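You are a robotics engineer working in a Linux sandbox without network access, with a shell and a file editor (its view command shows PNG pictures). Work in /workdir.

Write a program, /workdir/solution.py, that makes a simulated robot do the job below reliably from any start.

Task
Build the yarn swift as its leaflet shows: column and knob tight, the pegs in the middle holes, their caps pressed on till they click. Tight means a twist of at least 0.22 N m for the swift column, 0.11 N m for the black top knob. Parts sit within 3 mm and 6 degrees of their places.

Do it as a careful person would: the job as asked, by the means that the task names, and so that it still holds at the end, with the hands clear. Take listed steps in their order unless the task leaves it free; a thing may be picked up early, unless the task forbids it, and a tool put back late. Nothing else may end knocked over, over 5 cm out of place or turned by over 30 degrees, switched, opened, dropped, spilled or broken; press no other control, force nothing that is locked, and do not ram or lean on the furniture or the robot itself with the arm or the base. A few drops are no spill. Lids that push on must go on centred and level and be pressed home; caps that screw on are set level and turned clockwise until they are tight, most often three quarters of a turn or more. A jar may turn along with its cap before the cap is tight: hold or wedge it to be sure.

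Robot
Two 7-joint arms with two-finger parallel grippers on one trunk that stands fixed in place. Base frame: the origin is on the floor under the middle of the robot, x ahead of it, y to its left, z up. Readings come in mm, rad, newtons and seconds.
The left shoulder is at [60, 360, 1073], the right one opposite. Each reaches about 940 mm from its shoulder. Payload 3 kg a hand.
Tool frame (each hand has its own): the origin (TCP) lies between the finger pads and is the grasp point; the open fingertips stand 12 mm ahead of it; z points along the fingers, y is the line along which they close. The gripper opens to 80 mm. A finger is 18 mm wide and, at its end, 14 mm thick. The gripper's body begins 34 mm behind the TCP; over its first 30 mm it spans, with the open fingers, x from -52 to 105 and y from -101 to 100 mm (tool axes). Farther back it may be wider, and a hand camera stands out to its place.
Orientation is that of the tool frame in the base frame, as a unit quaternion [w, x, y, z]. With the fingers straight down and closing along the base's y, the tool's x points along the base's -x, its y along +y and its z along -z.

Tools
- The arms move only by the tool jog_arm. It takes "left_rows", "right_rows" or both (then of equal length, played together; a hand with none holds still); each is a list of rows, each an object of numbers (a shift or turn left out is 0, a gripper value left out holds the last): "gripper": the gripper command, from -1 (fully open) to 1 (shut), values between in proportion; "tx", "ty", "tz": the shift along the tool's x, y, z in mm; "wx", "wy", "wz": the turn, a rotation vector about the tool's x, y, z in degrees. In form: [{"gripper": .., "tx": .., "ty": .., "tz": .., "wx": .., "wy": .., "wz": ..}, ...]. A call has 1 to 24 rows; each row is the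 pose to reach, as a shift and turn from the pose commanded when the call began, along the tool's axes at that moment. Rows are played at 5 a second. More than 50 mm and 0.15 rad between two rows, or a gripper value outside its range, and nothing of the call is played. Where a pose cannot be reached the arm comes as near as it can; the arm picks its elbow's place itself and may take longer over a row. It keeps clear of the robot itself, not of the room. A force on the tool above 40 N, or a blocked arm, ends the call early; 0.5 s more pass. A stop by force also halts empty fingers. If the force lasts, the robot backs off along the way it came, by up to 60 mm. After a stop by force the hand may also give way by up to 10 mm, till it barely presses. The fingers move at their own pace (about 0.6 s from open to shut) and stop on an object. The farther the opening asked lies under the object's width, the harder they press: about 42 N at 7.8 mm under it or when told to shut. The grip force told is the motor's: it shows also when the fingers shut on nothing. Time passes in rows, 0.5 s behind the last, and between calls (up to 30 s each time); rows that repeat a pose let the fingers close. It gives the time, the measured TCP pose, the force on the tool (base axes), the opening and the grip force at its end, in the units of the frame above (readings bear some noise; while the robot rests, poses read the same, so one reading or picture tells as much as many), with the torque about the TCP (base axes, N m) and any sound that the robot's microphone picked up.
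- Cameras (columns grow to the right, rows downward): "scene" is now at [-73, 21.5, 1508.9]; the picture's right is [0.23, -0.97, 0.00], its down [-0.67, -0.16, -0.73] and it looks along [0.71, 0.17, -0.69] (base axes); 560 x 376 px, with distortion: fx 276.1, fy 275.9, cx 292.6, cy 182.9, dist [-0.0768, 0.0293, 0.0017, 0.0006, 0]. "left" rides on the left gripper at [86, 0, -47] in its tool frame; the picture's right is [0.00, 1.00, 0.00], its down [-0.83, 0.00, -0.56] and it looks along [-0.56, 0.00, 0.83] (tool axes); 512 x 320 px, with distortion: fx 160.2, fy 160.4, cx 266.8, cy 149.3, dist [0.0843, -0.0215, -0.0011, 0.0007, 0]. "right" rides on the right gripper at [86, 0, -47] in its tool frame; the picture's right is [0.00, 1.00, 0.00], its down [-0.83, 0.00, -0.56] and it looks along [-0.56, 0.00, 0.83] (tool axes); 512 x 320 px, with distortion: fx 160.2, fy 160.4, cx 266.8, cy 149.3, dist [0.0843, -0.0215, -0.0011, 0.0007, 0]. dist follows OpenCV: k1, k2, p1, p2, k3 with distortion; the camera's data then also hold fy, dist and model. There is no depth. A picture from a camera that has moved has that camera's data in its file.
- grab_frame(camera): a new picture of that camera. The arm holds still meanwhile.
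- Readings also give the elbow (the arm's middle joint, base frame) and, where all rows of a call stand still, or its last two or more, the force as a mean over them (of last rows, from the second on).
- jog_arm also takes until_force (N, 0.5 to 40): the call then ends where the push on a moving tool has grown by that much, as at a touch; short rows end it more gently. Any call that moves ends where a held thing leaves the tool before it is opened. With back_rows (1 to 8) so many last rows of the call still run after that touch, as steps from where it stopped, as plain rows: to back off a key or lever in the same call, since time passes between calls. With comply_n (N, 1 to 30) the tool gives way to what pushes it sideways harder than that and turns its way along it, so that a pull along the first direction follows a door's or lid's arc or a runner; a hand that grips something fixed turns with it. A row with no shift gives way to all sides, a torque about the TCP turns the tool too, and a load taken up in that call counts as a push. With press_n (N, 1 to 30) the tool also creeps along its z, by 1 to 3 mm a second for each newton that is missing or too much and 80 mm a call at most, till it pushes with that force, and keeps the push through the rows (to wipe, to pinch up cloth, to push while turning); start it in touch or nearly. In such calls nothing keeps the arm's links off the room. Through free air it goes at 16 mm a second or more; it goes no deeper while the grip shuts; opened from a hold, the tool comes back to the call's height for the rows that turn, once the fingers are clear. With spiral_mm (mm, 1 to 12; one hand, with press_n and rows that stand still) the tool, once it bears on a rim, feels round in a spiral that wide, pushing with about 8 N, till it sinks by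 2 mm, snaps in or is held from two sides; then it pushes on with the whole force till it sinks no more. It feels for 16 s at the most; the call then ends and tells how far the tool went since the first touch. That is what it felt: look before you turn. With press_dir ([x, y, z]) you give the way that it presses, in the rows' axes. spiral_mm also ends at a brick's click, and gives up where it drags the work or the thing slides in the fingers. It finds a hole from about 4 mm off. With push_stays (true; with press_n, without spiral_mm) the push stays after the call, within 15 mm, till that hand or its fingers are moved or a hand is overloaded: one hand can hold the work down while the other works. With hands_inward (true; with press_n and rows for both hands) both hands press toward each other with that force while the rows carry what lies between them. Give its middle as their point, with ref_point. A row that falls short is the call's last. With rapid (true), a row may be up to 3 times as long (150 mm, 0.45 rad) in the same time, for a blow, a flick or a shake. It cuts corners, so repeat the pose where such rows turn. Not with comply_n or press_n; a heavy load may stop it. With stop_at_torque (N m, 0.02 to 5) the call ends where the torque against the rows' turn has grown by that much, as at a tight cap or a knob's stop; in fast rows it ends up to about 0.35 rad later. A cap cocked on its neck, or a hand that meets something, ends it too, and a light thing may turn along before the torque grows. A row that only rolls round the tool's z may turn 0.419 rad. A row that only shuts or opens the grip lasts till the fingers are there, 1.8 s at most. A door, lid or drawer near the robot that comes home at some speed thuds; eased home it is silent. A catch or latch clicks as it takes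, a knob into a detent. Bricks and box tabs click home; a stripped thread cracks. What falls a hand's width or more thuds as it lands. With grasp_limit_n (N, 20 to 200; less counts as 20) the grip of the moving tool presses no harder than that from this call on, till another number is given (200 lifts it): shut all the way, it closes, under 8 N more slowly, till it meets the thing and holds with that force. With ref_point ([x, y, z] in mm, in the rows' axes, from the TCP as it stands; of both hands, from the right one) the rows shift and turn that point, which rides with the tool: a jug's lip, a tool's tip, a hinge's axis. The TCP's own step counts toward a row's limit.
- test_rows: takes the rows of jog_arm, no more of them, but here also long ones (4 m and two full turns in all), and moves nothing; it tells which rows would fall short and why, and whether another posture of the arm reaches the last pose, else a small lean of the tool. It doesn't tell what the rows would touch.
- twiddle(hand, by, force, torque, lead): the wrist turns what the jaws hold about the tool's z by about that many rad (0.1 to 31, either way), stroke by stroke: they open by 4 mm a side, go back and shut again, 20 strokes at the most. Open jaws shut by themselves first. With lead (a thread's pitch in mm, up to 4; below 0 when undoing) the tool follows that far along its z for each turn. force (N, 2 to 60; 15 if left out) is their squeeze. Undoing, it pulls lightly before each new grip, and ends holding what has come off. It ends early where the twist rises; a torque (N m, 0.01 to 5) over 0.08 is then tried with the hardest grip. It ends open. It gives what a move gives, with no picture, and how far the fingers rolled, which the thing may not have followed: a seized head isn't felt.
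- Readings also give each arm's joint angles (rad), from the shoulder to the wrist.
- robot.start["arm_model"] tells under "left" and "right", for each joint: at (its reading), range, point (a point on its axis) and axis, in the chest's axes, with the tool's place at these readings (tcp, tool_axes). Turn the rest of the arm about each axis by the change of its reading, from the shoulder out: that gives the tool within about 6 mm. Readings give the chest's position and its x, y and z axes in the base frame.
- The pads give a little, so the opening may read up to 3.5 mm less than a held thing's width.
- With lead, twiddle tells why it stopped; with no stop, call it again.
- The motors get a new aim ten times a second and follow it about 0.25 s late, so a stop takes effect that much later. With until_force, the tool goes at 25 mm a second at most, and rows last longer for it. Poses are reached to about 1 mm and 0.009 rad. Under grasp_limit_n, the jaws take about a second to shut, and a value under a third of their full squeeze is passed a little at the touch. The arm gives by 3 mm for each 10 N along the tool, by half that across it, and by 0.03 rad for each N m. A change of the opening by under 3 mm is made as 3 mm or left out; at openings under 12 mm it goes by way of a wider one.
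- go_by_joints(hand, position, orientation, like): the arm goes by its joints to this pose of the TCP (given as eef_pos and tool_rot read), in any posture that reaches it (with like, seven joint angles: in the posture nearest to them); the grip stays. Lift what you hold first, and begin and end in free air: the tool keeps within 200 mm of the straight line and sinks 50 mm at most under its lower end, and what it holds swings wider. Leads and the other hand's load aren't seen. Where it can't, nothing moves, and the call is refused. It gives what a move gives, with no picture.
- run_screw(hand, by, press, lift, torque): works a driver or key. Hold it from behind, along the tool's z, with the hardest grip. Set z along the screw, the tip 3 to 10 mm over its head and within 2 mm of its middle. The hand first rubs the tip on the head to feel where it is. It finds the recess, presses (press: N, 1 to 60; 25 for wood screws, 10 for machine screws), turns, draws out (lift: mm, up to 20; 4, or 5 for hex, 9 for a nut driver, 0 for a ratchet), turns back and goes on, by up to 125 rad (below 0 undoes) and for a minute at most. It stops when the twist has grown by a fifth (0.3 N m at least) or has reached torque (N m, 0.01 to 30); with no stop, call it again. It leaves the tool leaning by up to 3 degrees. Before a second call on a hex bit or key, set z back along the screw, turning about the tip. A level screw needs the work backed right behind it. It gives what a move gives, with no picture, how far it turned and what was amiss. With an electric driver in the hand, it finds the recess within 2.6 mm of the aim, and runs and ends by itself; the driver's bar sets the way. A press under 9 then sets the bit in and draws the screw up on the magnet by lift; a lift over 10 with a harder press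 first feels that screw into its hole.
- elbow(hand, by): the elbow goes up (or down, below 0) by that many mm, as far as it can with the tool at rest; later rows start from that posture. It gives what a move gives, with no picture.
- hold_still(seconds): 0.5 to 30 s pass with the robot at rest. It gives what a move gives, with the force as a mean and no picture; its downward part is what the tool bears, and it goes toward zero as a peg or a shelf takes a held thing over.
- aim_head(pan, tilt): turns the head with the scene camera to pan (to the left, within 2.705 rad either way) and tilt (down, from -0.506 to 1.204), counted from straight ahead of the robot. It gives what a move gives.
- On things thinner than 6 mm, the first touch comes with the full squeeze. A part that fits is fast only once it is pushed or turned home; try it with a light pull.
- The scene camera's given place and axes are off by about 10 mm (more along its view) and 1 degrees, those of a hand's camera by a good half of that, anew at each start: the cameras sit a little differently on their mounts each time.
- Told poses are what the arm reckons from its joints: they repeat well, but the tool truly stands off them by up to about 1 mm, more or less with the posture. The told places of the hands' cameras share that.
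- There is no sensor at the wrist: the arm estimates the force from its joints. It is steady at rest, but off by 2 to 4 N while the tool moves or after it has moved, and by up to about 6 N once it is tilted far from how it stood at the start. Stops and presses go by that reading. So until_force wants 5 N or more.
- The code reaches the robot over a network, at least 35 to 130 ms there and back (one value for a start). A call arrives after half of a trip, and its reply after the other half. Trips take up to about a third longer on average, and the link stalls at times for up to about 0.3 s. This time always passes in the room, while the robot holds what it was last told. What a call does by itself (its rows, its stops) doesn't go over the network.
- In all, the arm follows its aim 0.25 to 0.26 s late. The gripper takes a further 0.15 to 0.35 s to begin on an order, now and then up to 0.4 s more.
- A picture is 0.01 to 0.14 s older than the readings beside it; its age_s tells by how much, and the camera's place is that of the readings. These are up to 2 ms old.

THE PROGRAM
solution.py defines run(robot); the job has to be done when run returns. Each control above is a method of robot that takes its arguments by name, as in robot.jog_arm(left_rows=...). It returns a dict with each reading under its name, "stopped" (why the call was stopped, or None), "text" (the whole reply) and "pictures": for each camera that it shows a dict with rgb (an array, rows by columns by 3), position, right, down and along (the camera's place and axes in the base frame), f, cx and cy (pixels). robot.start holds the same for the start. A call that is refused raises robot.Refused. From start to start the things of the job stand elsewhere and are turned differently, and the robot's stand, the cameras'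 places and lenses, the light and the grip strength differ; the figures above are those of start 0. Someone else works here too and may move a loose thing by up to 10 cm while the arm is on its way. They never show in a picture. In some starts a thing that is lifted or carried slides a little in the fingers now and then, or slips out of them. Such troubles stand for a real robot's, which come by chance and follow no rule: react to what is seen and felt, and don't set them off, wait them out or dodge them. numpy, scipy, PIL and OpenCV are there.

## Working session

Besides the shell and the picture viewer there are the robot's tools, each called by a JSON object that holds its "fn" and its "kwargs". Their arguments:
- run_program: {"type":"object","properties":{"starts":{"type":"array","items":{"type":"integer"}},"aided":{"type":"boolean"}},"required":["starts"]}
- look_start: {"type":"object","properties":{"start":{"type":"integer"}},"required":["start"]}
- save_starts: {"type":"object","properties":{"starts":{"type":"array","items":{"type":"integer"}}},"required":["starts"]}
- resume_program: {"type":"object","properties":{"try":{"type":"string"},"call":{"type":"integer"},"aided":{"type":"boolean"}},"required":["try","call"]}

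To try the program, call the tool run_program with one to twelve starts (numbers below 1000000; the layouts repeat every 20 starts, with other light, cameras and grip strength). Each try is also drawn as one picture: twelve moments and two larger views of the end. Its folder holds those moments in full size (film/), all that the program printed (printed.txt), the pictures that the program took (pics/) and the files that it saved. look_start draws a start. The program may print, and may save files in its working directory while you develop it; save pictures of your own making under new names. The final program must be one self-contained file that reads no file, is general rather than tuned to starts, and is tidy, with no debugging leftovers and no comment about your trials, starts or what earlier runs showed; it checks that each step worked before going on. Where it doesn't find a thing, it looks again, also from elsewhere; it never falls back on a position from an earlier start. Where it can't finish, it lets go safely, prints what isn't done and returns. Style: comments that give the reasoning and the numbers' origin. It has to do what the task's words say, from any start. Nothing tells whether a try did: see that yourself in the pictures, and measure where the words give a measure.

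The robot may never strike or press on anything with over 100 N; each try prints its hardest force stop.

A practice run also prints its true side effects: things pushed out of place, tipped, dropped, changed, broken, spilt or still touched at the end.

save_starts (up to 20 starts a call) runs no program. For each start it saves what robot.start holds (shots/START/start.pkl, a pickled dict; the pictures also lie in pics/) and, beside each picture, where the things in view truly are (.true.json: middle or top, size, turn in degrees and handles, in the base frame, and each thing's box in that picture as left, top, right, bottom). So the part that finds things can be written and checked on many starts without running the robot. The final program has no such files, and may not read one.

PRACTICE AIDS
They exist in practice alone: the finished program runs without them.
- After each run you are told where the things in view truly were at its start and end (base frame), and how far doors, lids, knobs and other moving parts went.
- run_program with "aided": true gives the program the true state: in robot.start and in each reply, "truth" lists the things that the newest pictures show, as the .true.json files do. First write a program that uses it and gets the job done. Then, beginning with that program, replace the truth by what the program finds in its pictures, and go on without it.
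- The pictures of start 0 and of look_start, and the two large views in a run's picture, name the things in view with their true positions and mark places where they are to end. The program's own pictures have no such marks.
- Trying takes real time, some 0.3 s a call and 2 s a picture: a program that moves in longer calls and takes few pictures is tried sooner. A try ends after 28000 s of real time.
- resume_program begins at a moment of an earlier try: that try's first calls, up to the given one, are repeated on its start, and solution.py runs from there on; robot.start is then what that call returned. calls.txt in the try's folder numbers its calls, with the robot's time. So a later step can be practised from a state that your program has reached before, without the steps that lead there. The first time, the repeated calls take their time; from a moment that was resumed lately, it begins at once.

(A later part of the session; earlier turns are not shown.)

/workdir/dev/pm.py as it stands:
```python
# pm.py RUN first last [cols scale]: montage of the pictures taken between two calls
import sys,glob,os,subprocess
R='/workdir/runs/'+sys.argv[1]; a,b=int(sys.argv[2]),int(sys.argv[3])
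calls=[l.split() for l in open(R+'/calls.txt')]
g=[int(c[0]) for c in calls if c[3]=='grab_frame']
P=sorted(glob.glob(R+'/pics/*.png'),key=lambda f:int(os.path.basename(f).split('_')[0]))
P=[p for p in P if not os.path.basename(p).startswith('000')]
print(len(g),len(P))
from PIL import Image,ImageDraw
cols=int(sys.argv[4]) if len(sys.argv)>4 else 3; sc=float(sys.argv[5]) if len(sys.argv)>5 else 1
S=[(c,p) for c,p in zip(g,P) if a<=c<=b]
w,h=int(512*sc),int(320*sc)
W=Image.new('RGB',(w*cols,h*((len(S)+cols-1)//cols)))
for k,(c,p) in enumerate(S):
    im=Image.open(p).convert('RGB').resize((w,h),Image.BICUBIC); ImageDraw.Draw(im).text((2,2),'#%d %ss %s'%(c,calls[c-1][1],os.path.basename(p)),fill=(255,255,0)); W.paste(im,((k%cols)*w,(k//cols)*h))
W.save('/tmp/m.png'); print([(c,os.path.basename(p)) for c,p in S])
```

```bash
cd /workdir; sed -n 1,580p src/i_plan.py
```

```text
# ---------------------------------------------------------------------------- planning

# The leaflet's steps, with each part's seats in the studded foot's frame.  The heights follow
# from the parts: feet 22, column 40, ring 6, arms 20; the knob stops on the spindle's shoulder.
SEATS = {STUDDED_FOOT: [flat(0, 0, 0, 0)], CROSS_FOOT: [flat(0, 0, math.pi / 2, 0)],
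         COLUMN: [flat(0, 0, 0, 22)], RING: [flat(0, 0, 0, 62)], PALE_ARM: [flat(0, 0, 0, 68)],
         DARK_ARM: [flat(0, 0, math.pi / 2, 68)], WASHER: [flat(0, 0, 0, 88)],
         KNOB: [flat(0, 0, 0, 93)],
         PEG: [flat(*PEG_CIRCLE * heading(a)[:2], a, 76) for a in QUARTERS],
         CAP: [flat(*PEG_CIRCLE * heading(a)[:2], a, 148) for a in QUARTERS]}
ORDER = list(SEATS)
YAWS = np.arange(24) * 15 * DEG
TURNS = np.array([flat(0, 0, yaw, 0) for yaw in YAWS])
TILTS = (0, -8, -13, -18, -23, -30, -37, -43, 10, 18, 25, 31, 37, 43, 47, 51)    # degrees
DRAG_LEANS = ((0, 0), (-20, 0), (20, 0), (35, 0), (0, 12), (0, -12))    # tilt and roll in degrees
SPOTS = box_points(range(30, 360, 20), range(30, 650, 20), [0])
WIDE = 44.0    # an opening that clears the column's and the knob's rims by 5 a side
LIFT = 40.0    # takes the swift's feet over any part that lies on the bench
PONDERING = 200.0    # s for one search for a way out; a place takes 2 to 20 s to rehearse
TIP_LEAN = 22 * DEG    # leaves the palm's low end 20 over the bench


@functools.cache
def grips(kind):
    """Upright tool poses that hold a part fit for mounting, in the part's frame."""
    return TURNS[::12 if kind.is_bar else 1] @ tool_pose((0, 0, kind.grip_height), 0)


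def leaning_grip(kind, tilt, stretch):
    """A grip on a round part by a hand that leans, to reach farther or to clear something.  The
    part stays 4.5 inside the pads' edges; with `stretch` it is as far out as that allows."""
    c, s = math.cos(tilt), abs(math.sin(tilt))
    height = max(kind.grip_height, 12 * c + 9 * s + 0.5)
    top = kind.band[1]
    # These count outward from the fingertip's lowest corner.
    middle, least = 9 * c - 12 * s, 4.5 * (1 - s)
    most = min(18 * c - 4.5, (top - 4 - (height - 12 * c - 9 * s)) * c / (s + 1e-6))
    out = max(least, most if stretch else min(middle, most))
    return tool_pose(((out - middle) * (1 if tilt > 0 else -1), 0, height), 0, tilt)


@functools.cache
def moving_grips(kind):
    """Ways to take a part just to move it: (how, tool poses in its frame, their costs)."""
    if not kind.is_bar:
        styles = [(leaning_grip(kind, tilt * DEG, stretch), abs(tilt) + 25 * stretch)
                  for tilt in TILTS for stretch in (False, True)]
        turns = np.array([flat(0, 0, yaw, 0) for yaw in np.arange(0, 360, 3) * DEG])
        return [("carry", *zip(*[(turns @ grip, cost) for grip, cost in styles]))]
    # Where the hand has no room at a bar's middle, it takes it farther out or leaning, with the
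    # fingertips 10 under its top.  The bar would swing in such a grip, so it is dragged.
    end, drags = kind.size[0] / 2 - 6, []
    places = [x for x in np.linspace(-end, end, 21) if abs(x) > 22]    # clear of the notch
    for x, (tilt, roll) in itertools.product(places, DRAG_LEANS):
        tips = tool_pose((x, 0, kind.size[2] - 10 + 9 * abs(math.sin(tilt * DEG))), 0, tilt * DEG)
        drags.append((tips @ pose(rotation=rot((roll * DEG, 0, 0))) @ pose((0, 0, -12)),
                      40 + abs(x) / 3 + abs(tilt) + 5 * abs(roll)))
    return [("carry", [TURNS[::12] @ tool_pose((0, 0, 13), 0)], [0]),
            ("drag", *zip(*[(TURNS[::12] @ grip, cost) for grip, cost in drags]))]


def rightings(kind, lean, inner):
    """The ways to turn a tumbled part that is held with the tool tilted by `inner` to its axis:
    a name for the way, its cost and the lean that is left.  Close to the bench the hand tilts
    from -15 to 47 degrees, but to -47 with its camera beyond the edge.  Up to 37 degrees a part
    rights itself, unless it is a peg; one that is upside down is first laid on its side."""
    most = 80 if kind.size[2] > 50 else 47
    for goal, least in itertools.product((0, 90) if lean > 110 * DEG else (0,), (-15, -47)):
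        last = np.clip(inner / DEG - math.copysign(goal, inner), least, most)
        left = last - inner / DEG
        if abs(left) - goal <= (8 if goal else 0 if kind is PEG else 37):
            yield ("carry", goal, last < -15), 3 * abs(left) - 2 * goal, left * DEG


@functools.cache
def tumbled_grips(kind, lean):
    """Ways to take a round part that lies on its side or upside down.  It is righted by a hand
    that is tilted one way to take it and the other way to let it go.  Where there is no room for
    that, it is first shifted as it lies."""
    low, high, rest = kind.band[0] + 4, kind.band[1] - 4, resting(kind, lean)
    ways = collections.defaultdict(list)
    for z, tilt, turn in itertools.product({high, low, min(max(kind.grip_height, low), high)},
                                           np.multiply(TILTS, DEG),
                                           range(24) if lean == math.pi else (0, 12)):
        corner = np.array([-9 * np.sign(tilt), 0, 12])    # the fingertip's lowest one
        sunk = -apply(tool_pose((0, 0, 0), 0, tilt), corner)[2]
        share = max(1 - (apply(rest, z * UP)[2] - 1.5) / sunk, 0)
        inner = wrap(tilt + (lean if turn == 12 else -lean))
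        grip = tool_pose(z * UP, YAWS[turn], inner) @ pose(-share * corner)
        cost = abs(tilt) / DEG + abs(z - kind.grip_height)
        ways["shift", "across"].append((grip[None], cost, rest))
        # Near the wall the palm may only fit askew; the shutting fingers then swivel the part.
        for askew in (-35, -20, 20, 35) if z == kind.grip_height > 50 else ():
            turned = inv(rest) @ swung(rest @ grip, apply(rest, z * UP), askew * DEG)
            ways["swivel",].append((turned[None], 150 + cost + 2 * abs(askew), rest))
        for name, extra, left in rightings(kind, lean, inner):
            release = resting(kind, left) @ flat(0, 0, -YAWS[turn], 0)
            tips = apply(release @ grip, finger_points(kind.grip_width))[:, 2].min()
            ways[name].append((grip[None], cost + extra, raised(release, max(1.5 - tips, 0))))
    for yaw, tilt in itertools.product(YAWS[6::12], TILTS if kind.size[2] < 50 else ()):
        grip = inv(rest) @ tool_pose(Thing(kind, rest).middle + 4 * UP, yaw, tilt * DEG)
        ways["shift", "by its ends"].append((grip[None], 30 + abs(tilt), rest))
    return [(name[0], *zip(*found)) for name, found in ways.items()]


@functools.cache
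def tipping_grips(kind, side):
    """Ways to right a bar that lies on one of its sides.  The palm is too wide for the hand to
    roll that far, so the bar is only set on its edge and then pushed over."""
    (_, width, height), rest = kind.size, resting(kind, side * math.pi / 2)
    tipped = pose((0, -side * width / 2, 0), rot((-side * TIP_LEAN, 0, 0)))
    release = tipped @ pose((0, -side * height / 2, 0)) @ rest
    # Beside the notch, with the fingertips 14 under its top: less, and it slips away under them.
    places = [end * x for x in range(30, 81, 10) for end in (1, -1)]
    styles = [inv(rest) @ TURNS[::12] @ tool_pose((x, 0, width - 2), 0) for x in places]
    return [("tip", styles, np.abs(places), [release] * len(places))]


def ways_to_move(thing):
    """As moving_grips, however a thing lies, and with its poses over the place where it goes."""
    kind, lean = thing.kind, tilt_of(thing.pose)
    if not kind.is_bar and lean > 45 * DEG:
        return tumbled_grips(kind, lean)
    if lean > 45 * DEG:
        return tipping_grips(kind, np.sign(thing.pose[2, 1])) * (lean < 135 * DEG)
    ways = moving_grips(kind)
    if kind.is_bar and thing.fallen:
        # Up to 80 off its middle, the pads still hold a bar against its own weight.
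        places = list(itertools.product(range(-80, 81, 10), (13, 19, 24), (0, -15, 15, 30)))
        ways = [("carry", [TURNS[::12] @ tool_pose((x, 0, z), 0, t * DEG) for x, z, t in places],
                 np.abs(places).sum(1))]
    return [(*way, [np.eye(4)] * len(way[1])) for way in ways]


def on_bench(bench, poses, points):
    spread = (inv(bench.frame) @ poses)[:, :2] @ np.insert(points, 3, 1, axis=1).T
    return (spread.min((1, 2)) > 0) & (spread[:, 1].max(1) < TABLE_WIDTH)


def opening_for(kind, bench):
    return kind.grip_width + 8 + 3 * bench.margin


@dataclass
class Move:
    hand: Hand
    thing: Thing
    target: Thing        # the same part where it is to go; of the whole swift, its foot
    opening: float
    start: np.ndarray    # the tool's pose at either end
    end: np.ndarray
    how: str             # "mount", "carry", "shift", "swivel", "tip", "drag" or "lift"
    release: np.ndarray = field(default_factory=lambda: np.eye(4))    # the part over its target

    def way(self):
        """Poses of the part and of the tool wherever the move has them down at the bench."""
        start, end = self.thing.pose, self.target.pose
        if self.how != "drag":
            turns = TURNS[:7:6] if self.how == "lift" else TURNS[:1]    # the swift has two feet
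            return level_frame(self.target, 0) @ turns, np.array([self.start, self.end])
        turn = wrap(yaw_of(end) - yaw_of(start))
        way = np.array([shifted(swung(start, start[:3, 3], f * turn), f * (end - start)[:3, 3])
                        for f in np.linspace(0, 1, 18)])
        return way, way @ inv(start) @ self.start


class Plan:
    """Decides what to do next.  The bench is crowded and partly beyond an upright hand's reach,
    so it looks ahead to each part's turn; a part that couldn't be mounted from where it lies
    is first moved to where it can."""

    def __init__(self, bench, hands, fixed, loose, seats):
        self.bench, self.hands = bench, hands
        self.fixed, self.loose, self.seats = fixed, loose, seats
        self.known = {}    # mounting moves, by what stands on the bench

    def after(self, *moves):
        plan = copy.copy(self)
        for move in moves:
            plan.loose = [thing for thing in plan.loose if thing is not move.thing]
            if move.how == "lift":
                plan = plan.carried_off((move.end - move.start)[:3, 3])
            elif move.how == "mount":
                plan.fixed = plan.fixed + [move.target]
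                plan.seats = [seat for seat in plan.seats if seat is not move.target]
            else:
                plan.loose.append(move.target)
        return plan

    def things_at(self, kind):
        """What else stands there at a kind's turn; of pegs and caps, any may be the last."""
        step, many = ORDER.index(kind), len(SEATS[kind]) > 1
        return (self.fixed + [seat for seat in self.seats if ORDER.index(seat.kind) < step + many]
                + [thing for thing in self.loose if ORDER.index(thing.kind) > step - many])

    def placings(self, seat, room):
        """For each hand that can work at a seat, the tool's pose there."""
        kind = seat.kind
        if kind.is_bar:
            wings = ground(kind, 6, 1)
            if room.riding(seat.pose[None], wings[np.abs(wings[:, 0]) > 34], 1)[0] < 0:
                return {}
        poses = raised(seat.pose, 14 if kind in (CROSS_FOOT, DARK_ARM) else 3) @ grips(kind)
        # The camera judges sideways offsets best, and along the arms the fingers can feel.
        askew = 4 * np.abs(TURNS[:, 1, 0]) if kind in (PEG, CAP) else 0.0
        ends = {hand: room.best(hand, poses, opening_for(kind, self.bench), askew)
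                for hand in self.hands}
        return {hand: end for hand, end in ends.items() if end is not None}

    def in_the_way(self, kind, poses, margin):
        """Where a part would lie on the ground of feet that are laid before its turn."""
        feet = [seat for seat in self.seats if seat.kind in ORDER[:min(2, ORDER.index(kind))]]
        return Room(self.bench, feet).riding(poses, ground(kind, margin, 1), 1) < 0

    def mounts(self, kind, things):
        """Moves that mount as many parts of a kind as possible, each on a seat of its own."""
        room, opening = Room(self.bench, self.things_at(kind)), opening_for(kind, self.bench)
        seats = [(seat, self.placings(seat, room)) for seat in self.seats if seat.kind is kind]
        covered = self.in_the_way(kind, np.array([thing.pose for thing in things]), 5)
        options = []
        for thing, is_covered in zip(things, covered):
            poses = level_frame(thing, kind.grip_height) @ grips(kind)
            starts = {hand: room.best(hand, poses, opening)
                      for hand in self.hands if not (is_covered or thing.fallen)}
            options.append([[Move(hand, thing, seat, opening, starts[hand], end, "mount")
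                             for hand, end in ends.items() if starts.get(hand) is not None]
                            for seat, ends in seats])
        return max(([row[k][0] for row, k in zip(options, order) if row[k]]
                    for order in itertools.permutations(range(len(seats)), len(things))), key=len)

    def ready(self):
        """The mounting moves that will be possible as things lie now."""
        moves = []
        for kind in ORDER:
            things = [thing for thing in self.loose if thing.kind is kind]
            key = frozenset([*self.things_at(kind), *things, len(things)])
            if things and key not in self.known:
                self.known[key] = self.mounts(kind, things)
            moves += self.known[key] if things else []
        return moves

    def waiting(self):
        ready = {move.thing for move in self.ready()}
        return sorted((thing for thing in self.loose if thing not in ready),
                      key=lambda thing: ORDER.index(thing.kind))

    def holds(self, thing, others):
        """The best ways for each hand to move a thing from among others, as (cost, move without
        its end), and the room that they fit in.  The margin is given up if need be."""
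        ways = ways_to_move(thing)
        for bench in (self.bench, self.bench.tight):
            room, found = Room(bench, [other for other in others if other is not thing]), []
            for hand, (how, styles, costs, releases) in itertools.product(self.hands, ways):
                opening = opening_for(thing.kind, bench) + 12 * (how == "swivel")
                poses = (thing.pose @ np.array(styles)).reshape(-1, 4, 4)
                good = room.usable(hand, poses, opening, 2 * bench.margin).reshape(len(styles), -1)
                cost = np.array(costs)[:, None] + 5 * cramped(good, 5 * (not thing.kind.is_bar))
                cost = np.where(good, cost, np.inf).ravel()
                for k in np.argsort(cost)[:4 if how == "drag" or thing.fallen else 1]:
                    if cost[k] < np.inf:
                        found.append((cost[k], Move(hand, thing, None, opening, poses[k].copy(),
                                                    None, how, releases[k // good.shape[1]])))
< truncated lines 265-301 >
...)
        return cost + np.linalg.norm(poses[:, :3, 3] - thing.place, axis=1) / 4

    def relays(self, thing, spacing):
        """Moves of a thing to free places that lie that far apart, the most promising first."""
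        kind = thing.kind
        holds, room = self.holds(thing, self.fixed + self.loose)
        if not holds:
            return
        places = apply(self.bench.frame, SPOTS).repeat(len(YAWS), 0)
        turns = np.tile(wrap(YAWS), len(SPOTS))

        def on_the_way(chosen, share):
            poses = np.tile(np.eye(4), (len(places[chosen]), 1, 1))
            yaws = yaw_of(thing.pose) + share * turns[chosen]
            poses[:, :3, :3] = Rotation.from_rotvec(np.outer(yaws, UP)).as_matrix()
            poses[:, :3, 3] = thing.place + share * (places[chosen] - thing.place)
            return poses

        poses = on_the_way(slice(None), 1.0)
        alike = poses.reshape(len(SPOTS), -1, 4, 4)[:, :12 if kind.is_bar else 1]
        upright = self.spot_costs(thing, alike.reshape(-1, 4, 4), room).reshape(len(SPOTS), -1)
        upright = np.tile(upright, len(YAWS) // upright.shape[1]).ravel()
        lying = functools.cache(lambda: self.lying_costs(thing, poses, room))
        costs, held = [], [move.release @ inv(thing.pose) @ move.start for _, move in holds]
        # At first a dragged bar may still be touching something.  Its end may even seem to be in
        # the leaflet, whose edges are only known to about 10 mm.
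        outlines = [Room(room.bench, []).free(thing.pose, ground(kind, m, 1)) for m in (0, -5)]
        for (extra, move), grip in zip(holds, held):
            hand, dragged = move.hand, move.how == "drag"
            cost = lying() if move.how in ("shift", "swivel") else upright
            good = np.isfinite(cost) & (np.abs(turns) < (1.6 if dragged else 4))
            good[good] = room.usable(hand, poses[good] @ grip, move.opening, 10.0)
            for share in np.arange(0.06, 1, 0.06) if dragged else ():
                way, points = on_the_way(good, share), outlines[int(share < 0.2)]
                good[good] = (room.clear(hand, way @ grip, move.opening, 0.0)
                              & (room.riding(way, points, 0) > 0))
            costs.append(np.where(good, cost + extra + (10 + 30 * dragged) * np.abs(turns), np.inf))
        costs = np.array(costs)
        while np.isfinite(costs.min()):
            k, place = np.unravel_index(costs.argmin(), costs.shape)
            move = replace(holds[k][1], end=poses[place] @ held[k])
            move.target = Thing(kind, poses[place].copy())
            if move.how in ("shift", "swivel"):
                move.target.pose, move.release = poses[place] @ move.release, np.eye(4)
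            yield move
            costs[:, np.linalg.norm(places - places[place], axis=1) < spacing] = np.inf

    def allows(self, move, thing, berth=0.0):
        """Whether a move can be made with that thing standing by."""
        room, (way, tools) = Room(self.bench.tight, [thing], berth), move.way()
        return (room.clear(move.hand, tools, move.opening + 4, 0.0).all()
                and room.riding(way, ground(move.target.kind, 4, 1), 0).min() > 0)

    def gain(self, *moves):
        """How many fewer parts wait after these moves."""
        return len(self.waiting()) - len(self.after(*moves).waiting())

    def remedy(self, thing):
        """Moves of a thing, one or else two, after which fewer parts wait."""
        for move in itertools.islice(self.relays(thing, 50), 3):
            if self.gain(move) > 0:
                return [move]
        for move in itertools.islice(self.relays(thing, 80), 3):
            for second in itertools.islice(self.after(move).relays(move.target, 50), 1):
                if self.gain(move, second) > 0:
                    return [move, second]
        return []

    def without(self, things):
        plan = copy.copy(self)
        plan.loose = [thing for thing in self.loose if thing not in things]
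        return plan

    def ways_for(self, thing):
        """The moves that make a thing ready: none if it is, None if there are none."""
        return [] if thing not in self.waiting() else self.remedy(thing) or None

    def make_room(self, thing):
        """A move of one of the parts that keep a thing waiting.  They are found by taking all
        others off in thought and putting back each one that still leaves a way."""
        blockers = sorted((t for t in self.loose if t is not thing and not t.racked),
                          key=lambda other: -apart(other.pose, thing.pose))
        moves = self.without(blockers).ways_for(thing)
        if moves is None:
            return None
        for other in list(blockers):
            plan = self.without([t for t in blockers if t is not other])
            still = all(self.allows(move, other) for move in moves) and plan.serves(moves, thing)
            again = moves if still else plan.ways_for(thing)
            if again is not None:
                moves = again
                blockers.remove(other)
        for other in reversed(blockers):
            plan = self.without([t for t in blockers if t is not other])
            for move in itertools.islice(self.relays(other, 45), 25):
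                if (all(self.allows(later, move.target) for later in moves)
                        and plan.gain(move, *moves) > 0 and self.gain(move) >= 0):
                    return move
        return None

    def serves(self, moves, thing):
        """Whether a thing is ready after these moves of it."""
        return (moves[-1].target if moves else thing) not in self.after(*moves).waiting()

    def rescue(self, thing):
        """The best move of a fallen part, unless it would only be shifted from a place where a
        hand can already take it to right it."""
        move = next(self.relays(thing, 50), None)
        ways = {hold.how for _, hold in self.holds(thing, self.fixed + self.loose)[0]}
        return None if move and move.how == "shift" and "carry" in ways else move

    def next_move(self):
        waiting = self.waiting()
        mount = next((move for move in self.ready() if move.thing.kind is self.seats[0].kind), None)
        hops = []
        for thing in waiting:
            moves = [] if thing.racked else self.remedy(thing)
            if len(moves) == 1 or moves and thing.fallen:
                return moves[0]
            hops.append(moves)
        # The others may go on waiting, as the bench empties, unless this step builds over them.
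        for thing, moves in zip(waiting, hops):
            if mount is None or not self.holds(thing, self.fixed + [mount.target])[0]:
                move = moves[0] if moves else self.make_room(thing)
                if move:
                    return move
        rescues = (self.rescue(thing) for thing in waiting if thing.fallen)
        return mount or next(filter(None, rescues), None)

    def rehearse(self, most, left=0):
        """The moves till only so many loose parts are left, if it takes no more than `most`
        besides mounting."""
        plan, moves = self, []
        while len(plan.loose) > left:
            move = plan.next_move()
            if move is None or sum(m.how != "mount" for m in moves + [move]) > most:
                return None
            moves.append(move)
            plan = plan.after(move)
        return moves

    def lead_up(self, *moves):
        """The moves that follow these, up to the next mounting, or None."""
        return self.after(*moves).rehearse(6, len(self.loose) - 1)

    def carried_off(self, shift):
        """The plan with the swift shifted."""
        fixed, seats = ([t if t.kind is RACK else Thing(t.kind, shifted(t.pose, shift), t.present)
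                         for t in things] for things in (self.fixed, self.seats))
        return Plan(self.bench, self.hands, fixed, self.loose, seats)

    def burden(self, centre):
        """How many parts wait, weighed by whether a hand can take them and has room to spare."""
        return sum(1 + 3 * (not self.holds(thing, self.fixed + self.loose)[0])
                   + max(1 - math.dist(thing.place, centre) / 260, 0) for thing in self.waiting())

    def shifts(self, built):
        """Shifts by which the swift could be carried off, the most promising first."""
        bars = np.vstack([apply(bar.pose, ground(bar.kind, 8, 1))
                          for bar in built + self.seats if bar.kind.is_bar])
        feet, rack = bars[bars[:, 2] < TABLE_Z + 20], [t for t in self.fixed if t not in built]
        room, rated = Room(self.bench, rack + self.loose), []
        for shift in (apply(self.bench.frame, SPOTS) - feet.mean(0)) * (1, 1, 0):
            way = np.array([pose(shift)] + [pose(f * shift + LIFT * UP) for f in spaced(1, 0.1)])
            if on_bench(self.bench, way[:1], feet)[0] and room.riding(way, bars, 1).min() > 0:
                burden = self.carried_off(shift).burden(built[0].place + shift)
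                rated.append((burden + np.linalg.norm(shift) / 1000, shift))
        return [shift for _, shift in sorted(rated, key=lambda item: item[0])]

    def lifts(self):
        """Moves of the whole swift, by its knob or its spindle."""
        built = [thing for thing in self.fixed if thing.kind is not RACK]
        handles = [thing for kind in (KNOB, COLUMN) for thing in built if thing.kind is kind]
        if not handles:
            return
        # The fingertips stay 2.5 over the highest part that the spindle carries.
        handle, flats = handles[0], (CROSS_FOOT, RING, PALE_ARM, WASHER)
        height = max(handle.kind.grip_height,
                     max(t.top for t in built if t.kind in flats) + 14.5 - handle.place[2])
        tools = handle.pose @ TURNS @ tool_pose((0, 0, height), 0)
        here = Room(self.bench, self.fixed + self.loose)
        for shift in self.shifts(built):
            there = Room(self.bench, self.carried_off(shift).fixed + self.loose)
            foot = Thing(STUDDED_FOOT, shifted(built[0].pose, shift))
            for hand in self.hands:
                fits = tools[there.usable(hand, shifted(tools, shift), WIDE, 20.0)]
                start = here.best(hand, fits, WIDE) if len(fits) else None
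                if start is not None:
                    yield Move(hand, handle, foot, WIDE, start, shifted(start, shift), "lift")
                    break

    def clearing(self, moves, things):
        """Moves that take these things well out of the way of other moves, or None."""
        def aside(thing):
            return all(self.allows(move, thing, 8.0) for move in moves)

        plan, steps = self, []
        for thing in itertools.filterfalse(aside, things):
            steps.append(next((step for step in itertools.islice(plan.relays(thing, 30), 80)
                               if aside(step.target) and plan.gain(step) >= 0), None))
            if steps[-1] is None:
                return None
            plan = plan.after(steps[-1])
        return steps

    def ways_out(self):
        """Series of moves that end a deadlock, as when a part has dropped close to the swift or an
        arm has no place to go.  The swift is carried off; if that doesn't do, a way is worked
        out as if the small parts were gone, and they are cleared away for it."""
        small = [thing for thing in self.loose if thing.kind in (RING, WASHER, KNOB, CAP)
                 and thing.kind is not self.seats[0].kind and not thing.fallen]
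        for gone in ([], small) if small else ([],):
            bare, until = self.without(gone), time.process_time() + PONDERING
            for lift in itertools.chain([[]], ([move] for move in bare.lifts())):
                if time.process_time() > until:
                    break
                later = bare.lead_up(*lift)
                steps = self.clearing(lift + later, gone) if later else None
                if steps is not None and self.lead_up(*steps, *lift):
                    yield steps + lift

    def way_out(self):
        """One of those after which the job can be finished, or else at least go on."""
        found = []
        for moves in itertools.islice(self.ways_out(), 8):
            if self.after(*moves).rehearse(10):
                return moves
            found = found or moves
        return found


def seats_at(site):
    return [Thing(kind, site @ seat, False) for kind in ORDER for seat in SEATS[kind]]


def choose_site(bench, hands, fixed, loose):
    """Where to build: the place from which the job can be rehearsed in the fewest moves."""
    foot = next(thing for thing in loose if thing.kind is STUDDED_FOOT)
    grid = itertools.product(range(105, 250, 15), range(200, 540, 20), YAWS[:12])
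    sites = np.array([foot.pose] + [bench.frame @ flat(x, y, yaw, 0) for x, y, yaw in grid])
    pegs = [thing for thing in loose if thing.kind is PEG]
    room = Room(bench, fixed + pegs)
    feet = [apply(SEATS[kind][0], ground(kind, 8, 1)) for kind in (STUDDED_FOOT, CROSS_FOOT)]
    arms = np.vstack([apply(SEATS[kind][0], ground(kind, 10)) for kind in (PALE_ARM, DARK_ARM)])
    sites = sites[on_bench(bench, sites, np.vstack(feet))
                  & (room.riding(sites, np.vstack([*feet, arms]), 1) > 0)]

    def reach(hand, places):
        return hand.posture(np.array([tool_pose(m[:3, 3], 0) for m in places])).slack

    # Each peg needs a hand that reaches both it and a hole.
    can = sum((reach(hand, [raised(peg.pose, 57) for peg in pegs]) > 4)[:, None, None]
              & np.array([reach(hand, sites @ raised(seat, 57)) > 8 for seat in SEATS[PEG]])
              for hand in hands)
    matched = np.any([can[range(4), order].all(0) for order in itertools.permutations(range(4))], 0)
    sites = sites[matched & (reach(hands[0], sites) > 30)]
    # A first, rough count of the parts that would be built over.
    cost = np.linalg.norm(sites[:, :3, 3] - foot.place, axis=1) / 1000
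    for thing in loose:
        step = ORDER.index(thing.kind)
        if thing.kind not in (STUDDED_FOOT, PEG):
            over = np.vstack([*feet[:step], *[arms * (1, 1, 0) + UP] * (step > 5)])
            cost += (Room(bench, [thing]).riding(sites, over, 1) < 0) * (1 + thing.kind.is_bar)
    plans = []
    for site in sites[np.argsort(cost)]:
        if len(plans) < 30 and all(apart(site, other) > 35 or abs(yaw_of(inv(other) @ site)) > 0.4
                                   for other, _ in plans):
            plans.append((site, Plan(bench, hands, fixed, loose, seats_at(site))))
    if not plans:
        raise Trouble("there is no place to build within reach of the pegs")
    plans.sort(key=lambda item: len(item[1].waiting()))
    best, most = None, 12
    for count, (site, plan) in enumerate(plans):
        if best is not None and (len(plan.waiting()) > most or count > 5):
            break
        moves = plan.rehearse(most)
        if moves:
            best, most = site, len(moves) - len(loose) - 1
    return plans[0][0] if best is None else best
```

```bash
cd /workdir; python3 dev/pm.py 072_start1037 186 225 4 0.7; cat dev/t_wo.py | head -60; sed -n 1,100p src/h_room.py | sed -n 10,125p
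```

```text
93 93
[(186, '216_left.png'), (190, '220_left.png'), (192, '223_left.png'), (195, '226_left.png'), (202, '233_left.png'), (204, '236_left.png'), (206, '238_left.png'), (209, '241_right.png'), (211, '243_right.png'), (213, '245_right.png'), (217, '250_left.png'), (219, '252_left.png'), (221, '254_left.png'), (224, '257_left.png')]
from t_mc import *
def sh(B,m):
    if m.how=='lift': return '[LIFT %d,%d]'%tuple((inv(B.frame)@m.target.pose)[:2,3])
    return show(B,m).replace(' carry ',' ').replace(' t0 ',' ')
def go(plan,rng=None):
    B=plan.bench; out=[]
    while plan.loose and len(out)<40:
        t0=time.time(); m=plan.next_move(); w=m is None
        M=[m] if m else plan.way_out()
        if not M: return False,out,plan
        out.append('W%.0fs'%(time.time()-t0)*w+''.join(sh(B,m) for m in M)+'|'*w)
        for m in M:
            if rng and m.how not in('mount','lift'): m.target.pose=jig(rng,m.target.pose,*((1.5,.8) if m.how=='drag' else (.8,.3)))
            if rng and m.how=='lift': m.end=shifted(m.end,(*rng.normal(0,1,2),0))
        plan=plan.after(*M)
    return not plan.loose,out,plan
if __name__=='__main__':
    for a in sys.argv[1:]:
        if a=='1022':
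            import t_1022; plan=t_1022.state()[1]
        else: plan=undump(f'mc/{a}.pkl')
        ok,out,p=go(plan,np.random.default_rng(0)); print(a,'ok  ' if ok else 'FAIL',''.join(out),flush=True)
        if not ok: cv2.imwrite(f'/workdir/view/w{a}.png',picture(p.bench,p.fixed+p.loose,None,[],k=.7)[...,::-1])
                         box_points((-53, -38), (-16, 0, 16), (-45, -77)),
                         box_points((36, 52), (-12, 0, 12), (-55,)),
                         box_points((66, 80, 95, 110), (-15, 0, 15), (-31, -68))])
FINGER_GAP, BODY_GAP, BALL = 1.5, 5.0, 53.0    # the least that is kept; a ball's radius is 50
# The next table holds another kit.  Its nearest tall parts (x, y, radius; up to 115 high) and its
# leaflet, measured in the bench's frame:
NEXT_KIT = ((107, 727, 20), (197, 714, 20), (278, 724, 13))
NEXT_LEAFLET = pose((306, 946, 0), rot((0, 7 * DEG, 0)))
CELL, MAP_X, MAP_Y, DEEP = 2.5, (-250.0, 600.0), (-350.0, 950.0), -80.0


@functools.lru_cache
def finger_points(opening):
    half = opening / 2
    one = np.vstack([box_points((-9, -3, 3, 9), (half, half + 7, half + 14), (12,)),
                     box_points((-10, 0, 10), (half, half + 16), (0, -8)),
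                     box_points((-11, 0, 11), (half + 22,), (-16,)),
                     box_points((-11, 0, 11), (half + 27,), (-26,))])
    return np.vstack([one, one * (1, -1, 1)])


class Bench:
    """The bench with what stands fixed round it, as height maps for fingers, body and balls:
    each obstacle is widened by the gap to be kept, plus a margin."""

    def __init__(self, frame, leaflet, margin):
        self.frame, self.leaflet, self.margin = frame, leaflet, margin
        grid = plane_grid(np.eye(4), MAP_X, MAP_Y, CELL)
        x, y = grid[..., 0], grid[..., 1]
        self.maps = np.zeros((3, *x.shape), np.float32)
        for height, gap in zip(self.maps, np.add((FINGER_GAP, BODY_GAP, BALL), 2 * margin)):
            height[y > TABLE_WIDTH + 20 - gap] = 30
            height[y > TABLE_WIDTH + 85 - gap] = 70
            for post_x, post_y, radius in NEXT_KIT:
                height[np.hypot(x - post_x, y - post_y) < radius + gap] = 120
            for sheet in (inv(frame) @ leaflet.pose, NEXT_LEAFLET):
                local = apply(inv(flat(*sheet[:2, 3], yaw_of(sheet), 0)), grid)
                beside = np.maximum(np.abs(local[..., 1]) - LEAFLET.size[1] / 2, 0)
                back = local[..., 0] + 2 + np.sqrt(np.maximum(gap ** 2 - beside ** 2, 0))
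                face = np.minimum(back / math.tan(max(tilt_of(sheet) - DEG, DEG)), 310)
                np.maximum(height, face * (beside < gap), out=height)
            height[x > TABLE_DEPTH + 5 - gap] = 2000    # the wall
        # The gripper's body may hang down in front of the bench.
        self.maps[1][(x < -BODY_GAP - 2 * margin) & (self.maps[1] == 0)] = DEEP
        self.maps[2] += BALL

    def tight(self):
        return Bench(self.frame, self.leaflet, 0.0)


@functools.lru_cache(maxsize=200)
def relief(kind, pose_bytes, margin):
    """The three height maps of a part at a pose in the bench's frame, and the window of the
    bench's maps that they belong in."""
    pieces, m = [], np.frombuffer(pose_bytes).reshape(4, 4)
    for low, high, is_round in kind.shape.solids:
        corners = apply(m, box_points(*zip(low, high)))
        upright = is_round and tilt_of(m) < 0.2
        outline = corners.mean(0, keepdims=True) if upright else corners
        pieces.append((corners[:, 2].max(), (outline[:, :2] - (MAP_X[0], MAP_Y[0])) / CELL,
                       upright * (high[0] - low[0]) / 2 + margin))
    spread, pad = np.vstack([outline for _, outline, _ in pieces]), (BALL + margin + 20) / CELL
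    size = np.diff([MAP_X, MAP_Y])[:, 0] / CELL
    first = np.clip(spread.min(0) - pad, 0, size - 1).astype(int)
    last = np.clip(spread.max(0) + pad, 1, size).astype(int)
    maps = np.full((3, *(last - first)), DEEP, np.float32)
    # A ball's underside is followed in steps.
    rings = (0, 18, 30, 39, 46, 50, BALL)
    ball = [(outer, math.sqrt(BALL ** 2 - inner ** 2)) for inner, outer in zip(rings, rings[1:])]
    for height, steps in zip(maps, ([(FINGER_GAP, 0)], [(BODY_GAP, 0)], ball)):
        grown = [(top + up, outline, (radius + gap) / CELL)
                 for top, outline, radius in pieces for gap, up in steps]
        for top, outline, radius in sorted(grown, key=lambda piece: piece[0]):
            cells = ((outline - first)[:, ::-1] * 16).astype(np.int32)
            if len(cells) == 1:
                cv2.circle(height, cells[0].tolist(), int(radius * 16), top, -1, shift=4)
            else:
                hull = cv2.convexHull(cells)
                cv2.fillConvexPoly(height, hull, top, shift=4)
                cv2.polylines(height, [hull], True, top, max(round(2 * radius), 1), shift=4)
    return maps, (slice(None), *map(slice, first, last))


class Room:
    """The bench with some things on it.  Nothing is taken to overhang, so whatever is clear at
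    a pose is also clear all the way up from it."""

    def __init__(self, bench, things, berth=0.0):
        self.bench, self.things = bench, things
        self.into, self.maps = inv(bench.frame), bench.maps.copy()
```

View /tmp/m.png

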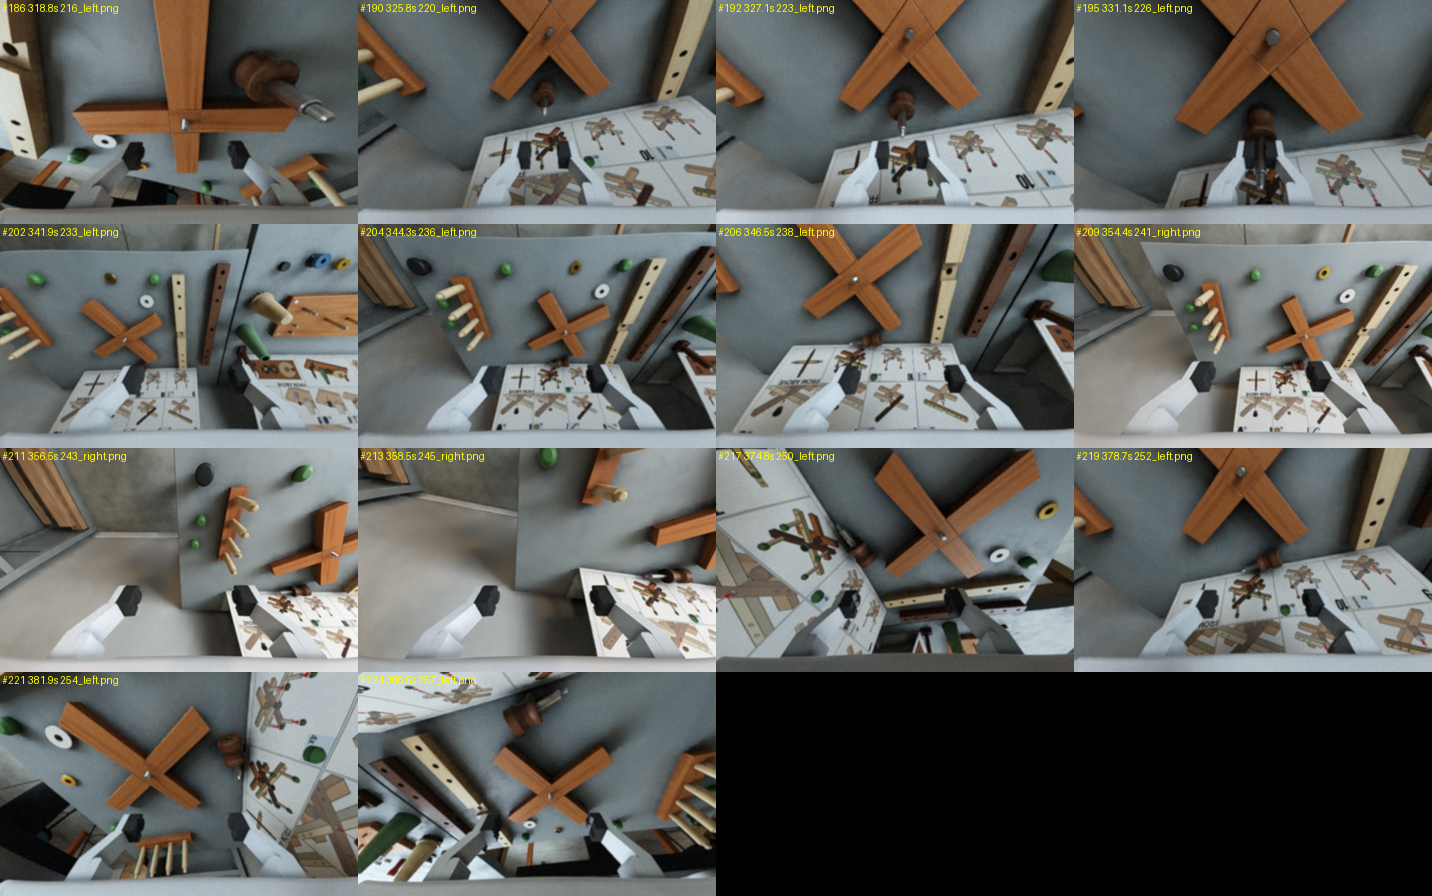

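```bash
cd /workdir; grep -n "COLUMN = " -A6 src/b_parts.py; sed -n '/^class Kind/,/^class Thing/p' src/b_parts.py | head -24; sed -n '/def holds(self, kind)/,/def look(self)/p' src/g_arm.py; sed -n '/def grasp/,/def drag/p' src/l_skills.py; sed -n 262,302p src/i_plan.py; sed -n '/^def resting/,/^def fallen_g/p' src/f_find.py
```

```text
122:COLUMN = Kind("column", Shape().lathe([(17, 0), (17, 12), (13, 22), (13, 28), (17, 37), (17, 40)])
123-              .lathe([(5, 40), (5, 71), (3, 71), (3, 80)], coloured=False),
124-              "brown", (34, 34, 80), 58, 10)
125-RING = Kind("white ring", Shape().lathe([(16, 0), (16, 6)]).holes(5.4, 6, 0),
126-            "white", (32, 32, 6), 12.7, 32)
127-PALE_ARM = Kind("pale arm", Shape().bar(320, 26, 20, 26.8).holes(4.4, 20, *HOLE_PLACES)
128-                .holes(5.4, 10, 0), "pale", (320, 26, 20), 12.7, 26)
class Kind:
    name: str
    shape: Shape
    colour: str
    size: tuple          # length, width, height
    grip_height: float   # of the TCP over the part's bottom
    grip_width: float

    @property
    def is_bar(self):
        return self.size[0] > 100

    @property
    def band(self):
        """From which height to which the fingers close on a round part."""
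        return next((low[2], high[2]) for low, high, _ in self.shape.solids
                    if abs(high[0] - low[0] - self.grip_width) < 0.5)


# Sizes were measured in calibrated close pictures.  The fingertips stand 12 ahead of the TCP,
# so a grip height of 12.7 takes a flat part with the tips just off the table.  The bars that
# lap over another one are held high, since the tips come down on that other bar.
HOLE_PLACES = [side * x for x in (85, 115, 145) for side in (1, -1)]
PEG_CIRCLE, RACK_PITCH = 115.0, 42.0
    def holds(self, kind):
        """The pads give, so a held part reads up to 3.5 mm narrower than it is."""
        return -4 < self.opening - kind.grip_width < 2

    def keeps_load(self):
        """Whether the load is still there, if only by its thinnest end, which is 6 wide."""
        return self.load is not None and 3 < self.opening < self.load.kind.grip_width + 6

    def check_load(self):
        if not self.keeps_load():
            raise Trouble(f"the {self.load.kind.name} slipped out of the fingers")

    def load_points(self):
        """Points over its load's bottom and top, in the tool's frame."""
        if self.load is None:
            return None
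        kind = self.load.kind
        return apply(self.load.pose, np.vstack([ground(kind, 0, z) for z in (0, kind.size[2])]))

    def grip(self, width=0.0, limit=200.0):
        self.send([{"gripper": 1 - width / 40}], grasp_limit_n=limit)

    def look(self):
    def grasp(self, move):
        """Takes hold of the part of a move, looking twice on the way down."""
        hand, thing, kind, planned = move.hand, move.thing, move.thing.kind, move.start
        grip = inv(level_frame(thing, kind.grip_height)) @ planned
        hover = max(25, thing.top + 22 - planned[2, 3])
        self.go(hand, raised(planned, max(TABLE_Z + HIGH - planned[2, 3], hover + 20)),
                self.unseen_room(), move.opening)
        views, room = self.look_round(hand, thing), Room(self.bench.tight, self.room(thing).things)
        for last in (False, True):
            self.refit(views, thing)
            move.start = level_frame(thing, kind.grip_height) @ grip
            move.start[2, 3] = planned[2, 3]
            off = apart(move.start, planned)
            if off > 6 or off > 3 and not room.clear(hand, move.start[None], move.opening, 2.0)[0]:
                raise Changed(f"the {kind.name} lies a little elsewhere")
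            if not last:
                hand.move(raised(move.start, hover), step=25)
                views = views * thing.fallen + [self.look(hand)]
        if not hand.glide(move.start, 5, until_force=TOUCH):
            raise Trouble(f"the fingers met something at the {kind.name}")
        hand.grip()
        if hand.stopped:    # a stop by force halts the fingers, so they start anew, a little higher
            hand.grip(move.opening)
            hand.glide(raised(move.start, 1), 2, until_force=TOUCH)
            hand.grip()
        if not (hand.holds(kind) or thing.fallen and -4 < hand.opening - kind.size[2] < 2):
            raise Trouble(f"the fingers closed to {hand.opening:.0f} mm on the {kind.name}")

    def take(self, move):
        hand, thing = move.hand, move.thing
        self.grasp(move)
        # The pads centre the part, and square it up unless it lies tilted by itself.
        held = thing.pose if thing.fallen else level_frame(thing, thing.kind.grip_height)
        in_hand = inv(move.start) @ held
        in_hand[:3, 3] = apply(inv(hand.pose), held[:3, 3])
        in_hand[1, 3] -= Thing(thing.kind, in_hand).middle[1]
        hand.load = Thing(thing.kind, in_hand)
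        self.things.remove(thing)
        self.look_at_load(hand, lifted=False)
        # Slowly at first: a peg has to come straight out of the rack.
        hand.move(raised(hand.aim, 20), step=7)

    def look_at_load(self, hand, lifted=True, shifts=True):
        """A picture, from which the load's pose in the fingers is corrected.  One camera hardly
        tells a shift along the pads from a slide down them.  So the shift is first measured
        while the part's height is known, and later pictures are searched for a slide first."""
        kind = hand.load.kind
        hand.check_load()
        view = self.look(hand)
        load, known = view.load[0], view.load[0].pose
        group = [Thing(kind, flat(*view.tool[:2, 3], yaw_of(view.tool), view.tool[2, 3]), False),
                 load]
        turns = np.array([0.2, 1.5 if kind is PEG else 0.5, 0.5 * kind.is_bar]) * DEG
        if lifted and kind is PEG and view.tool[2, 2] < -0.99:
            load.pose = raised(known, -peg_slide(view, load))
        elif lifted:
            slid = max(view.tool[2, 3] - load.place[2] - kind.grip_height, 0)
            slides = np.arange(-slid, load.top + 12 - view.tool[2, 3], 2)
            best_fit([view], [group], self.scene(), [0.15, 0.3, 1, *turns], [(3, 2, 1.5)],
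                     [{}] + [{load: raised(known, -slide)} for slide in slides])
        if abs(load.place[2] - known[2, 3]) < 1.5:
            load.pose = known
        if shifts:
            adjust([view], [group], self.scene(), [1 if lifted else 3, 0.3, 0.15, *turns])
        hand.load.pose = inv(view.tool) @ load.pose
        return view

    def put_down(self, hand, thing):
        """Notes that the hand's load has become that thing."""
        hand.load, thing.present = None, True
        self.things.append(thing)

    def withdraw(self, hand, thing):
        """Lifts the open hand off a thing and looks back at it."""
        hand.move(drawn_in(hand, raised(hand.aim, max(35, thing.top + 22 - hand.aim[2, 3])), 1.0),
                  step=15)
        return [self.look(hand)]

    def set_down(self, move, anyhow=False):
        hand, target = move.hand, move.target
        self.go(hand, raised(holding(hand, target.pose @ move.release, move.end), 24), self.room())
        if move.thing.fallen:
            hand.check_load()
        else:
            self.look_at_load(hand)
        end = holding(hand, target.pose @ move.release, move.end)
        if target.racked:
            self.feel_in(hand, raised(end, 12), [2.5, 5], CIRCLES)
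        hand.glide(raised(end, 0.3), 4, until_force=TOUCH)
        if hand.pose[2, 3] > end[2, 3] + 4 and not anyhow:
            raise Trouble(f"the {target.kind.name} met something on its way down")
        if move.how == "tip" and not anyhow:
            self.push_over(hand)
        else:
            hand.grip(move.opening)
        self.put_down(hand, target)
        return self.withdraw(hand, target)

    def push_over(self, hand):
        """Topples the bar that the leaning hand has set on an edge.  The loosened fingers go the
        way that its top does, ahead and a little up, so that it doesn't slide instead."""
        ahead = unit(-hand.aim[:3, 2] * (1, 1, 0))
        hand.grip(hand.opening + 7)
        hand.glide(shifted(hand.aim, 28 * ahead + 8 * UP), 3, until_force=TOUCH)

    def carry(self, move):
        self.take(move)
        views = self.set_down(move)
        if move.thing.fallen:
            self.forget(move.target)    # it may have toppled or rolled
        else:
            self.refit(views, move.target)

    def drag(self, move):
                    if cost[k] < np.inf:
                        found.append((cost[k], Move(hand, thing, None, opening, poses[k].copy(),
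                                                    None, how, releases[k // good.shape[1]])))
            if found:
                break
        return found, room

    def spot_costs(self, thing, poses, room):
        """How bad each place is for a thing: far, cramped, in the way or useless at its turn."""
        kind = thing.kind
        cost = np.linalg.norm(poses[:, :3, 3] - thing.place, axis=1) / 4
        for margin, penalty in ((5, np.inf), (14, 60), (24, 30)):
            points, live = ground(kind, margin, 1), np.isfinite(cost)
            cost[live] += np.where((room.riding(poses[live], points, 1) < 0)
                                   | ~on_bench(self.bench, poses[live], points), penalty, 0)
        live = np.isfinite(cost)
        later = Room(self.bench, [other for other in self.things_at(kind) if other is not thing])
        taken = [move.target for move in self.ready() if move.thing is not thing]
        seats = [seat for seat in self.seats if seat.kind is kind and seat not in taken]
        tools = (poses[live, None] @ grips(kind)).reshape(-1, 4, 4)
        ways = sum((later.clear(hand, tools, opening_for(kind, self.bench) + 4, 15.0)
                    for hand in {hand for seat in seats for hand in self.placings(seat, later)}),
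                   np.zeros(len(tools))).reshape(-1, len(grips(kind))).mean(1)
        cost[live] += (np.where(ways > 0, 150 * np.maximum(0.3 - ways, 0), 500)
                       + 700 * self.in_the_way(kind, poses[live], 12))
        return cost

    def lying_costs(self, thing, poses, room):
        """The same for a tumbled part that is only shifted: it may roll a little, and has to be
        righted from there."""
        kind, lean = thing.kind, tilt_of(thing.pose)
        points, cost = ground(kind, kind.size[2] / 2 + 8, 1, 3), np.full(len(poses), np.inf)
        free = (room.riding(poses, points, 1) > 0) & on_bench(self.bench, poses, 1.5 * points)
        takes = np.vstack([grip for how, styles, *_ in tumbled_grips(kind, lean)
                           for grip in styles if how == "carry"])
        takes = resting(kind, lean) @ takes[::math.ceil(len(takes) / 8)]
        tools = (poses[free, None] @ takes).reshape(-1, 4, 4)
        ways = sum(room.usable(hand, tools, opening_for(kind, self.bench) + 8, 20.0)
                   for hand in self.hands).reshape(-1, len(takes)).mean(1)
        cost[free] = np.where(ways > 0, 600 - 100 * ways, np.inf)
        return cost + np.linalg.norm(poses[:, :3, 3] - thing.place, axis=1) / 4
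def resting(kind, lean):
    """Pose of a part that leans so far, with its middle over the origin and touching the floor.
    A bar leans about its length."""
    thing = Thing(kind, pose(rotation=rot((lean, 0, 0) if kind.is_bar else (0, lean, 0))))
    return shifted(thing.pose, (*-thing.middle[:2], -thing.bottom * (lean != 0)))


def fallen_guesses(views, bench, kind, scene):
```

```bash
cd /workdir; cat dev/t_1022.py; cat dev/build.sh; ls dev | tr '\n' ' '; cat dev/ed.py; ls runs | tail -30 | tr '\n' ' '; nproc
```

```text
from t_plan import *
from t_cov import play
def state(jit=0,seed=0):
    rng=np.random.default_rng(seed)
    B,hands,fixed,T=layout(2)
    j=lambda x,y,a=0: flat(x+jit*rng.normal(),y+jit*rng.normal(),(a+jit*.3*rng.normal())*DEG)
    site=j(705,212,-73+0)
    seats=seats_at(site); built=seats[:4]
    for s in built: s.present=True
    loose=[t for t in T if t.kind is PEG]+[Thing(PALE_ARM,j(729,461,2)),Thing(DARK_ARM,j(779,394,15)),Thing(WASHER,j(649,70)),Thing(KNOB,j(594,29))]+[Thing(CAP,j(*p)) for p in ((604,-136),(784,-106),(657,-130),(589,89))]
    return B,Plan(B,hands,fixed+built,loose,seats[4:]),site
if __name__=='__main__':
    B,plan,site=state()
    print([t.kind.name for t in plan.waiting()])
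    for t in plan.waiting():
        h,_=plan.holds(t,plan.fixed+plan.loose); print(t.kind.name,[(round(c),m.how,m.hand.name) for c,m in h])
        print('  relays',[show(B,m) for m in itertools.islice(plan.relays(t,50),6)])
    t0=time.time(); print(play(B,plan)[:2],time.time()-t0)
    im=picture(B,plan.fixed+plan.loose,site,[],k=.9); cv2.imwrite('/tmp/a.png',im[...,::-1])
cd /workdir; cat src/*.py > dev/sol.py
def sub(p,*pairs):
    p='/workdir/src/'+p; s=open(p).read()
    for a,b in zip(pairs[::2],pairs[1::2]):
        assert s.count(a)==1,(p,a,s.count(a))
        s=s.replace(a,b)
    open(p,'w').write(s)
def between(p,start,end,new):
    p='/workdir/src/'+p; s=open(p).read(); a=s.index(start); b=s.index(end,a+1) if end else len(s)
    open(p,'w').write(s[:a]+new+s[b:])
069_start1020 069_start1021 069_start1022 069_start1023 070_start1022 070_start242 070_start244 070_start246 070_start254 070_start262 071_start1024 071_start1025 071_start1026 071_start1027 071_start1028 071_start1029 071_start1030 071_start1031 071_start1032 071_start1033 072_start1034 072_start1035 072_start1036 072_start1037 072_start1038 072_start1039 072_start1040 072_start1041 072_start1042 072_start1043 2
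```

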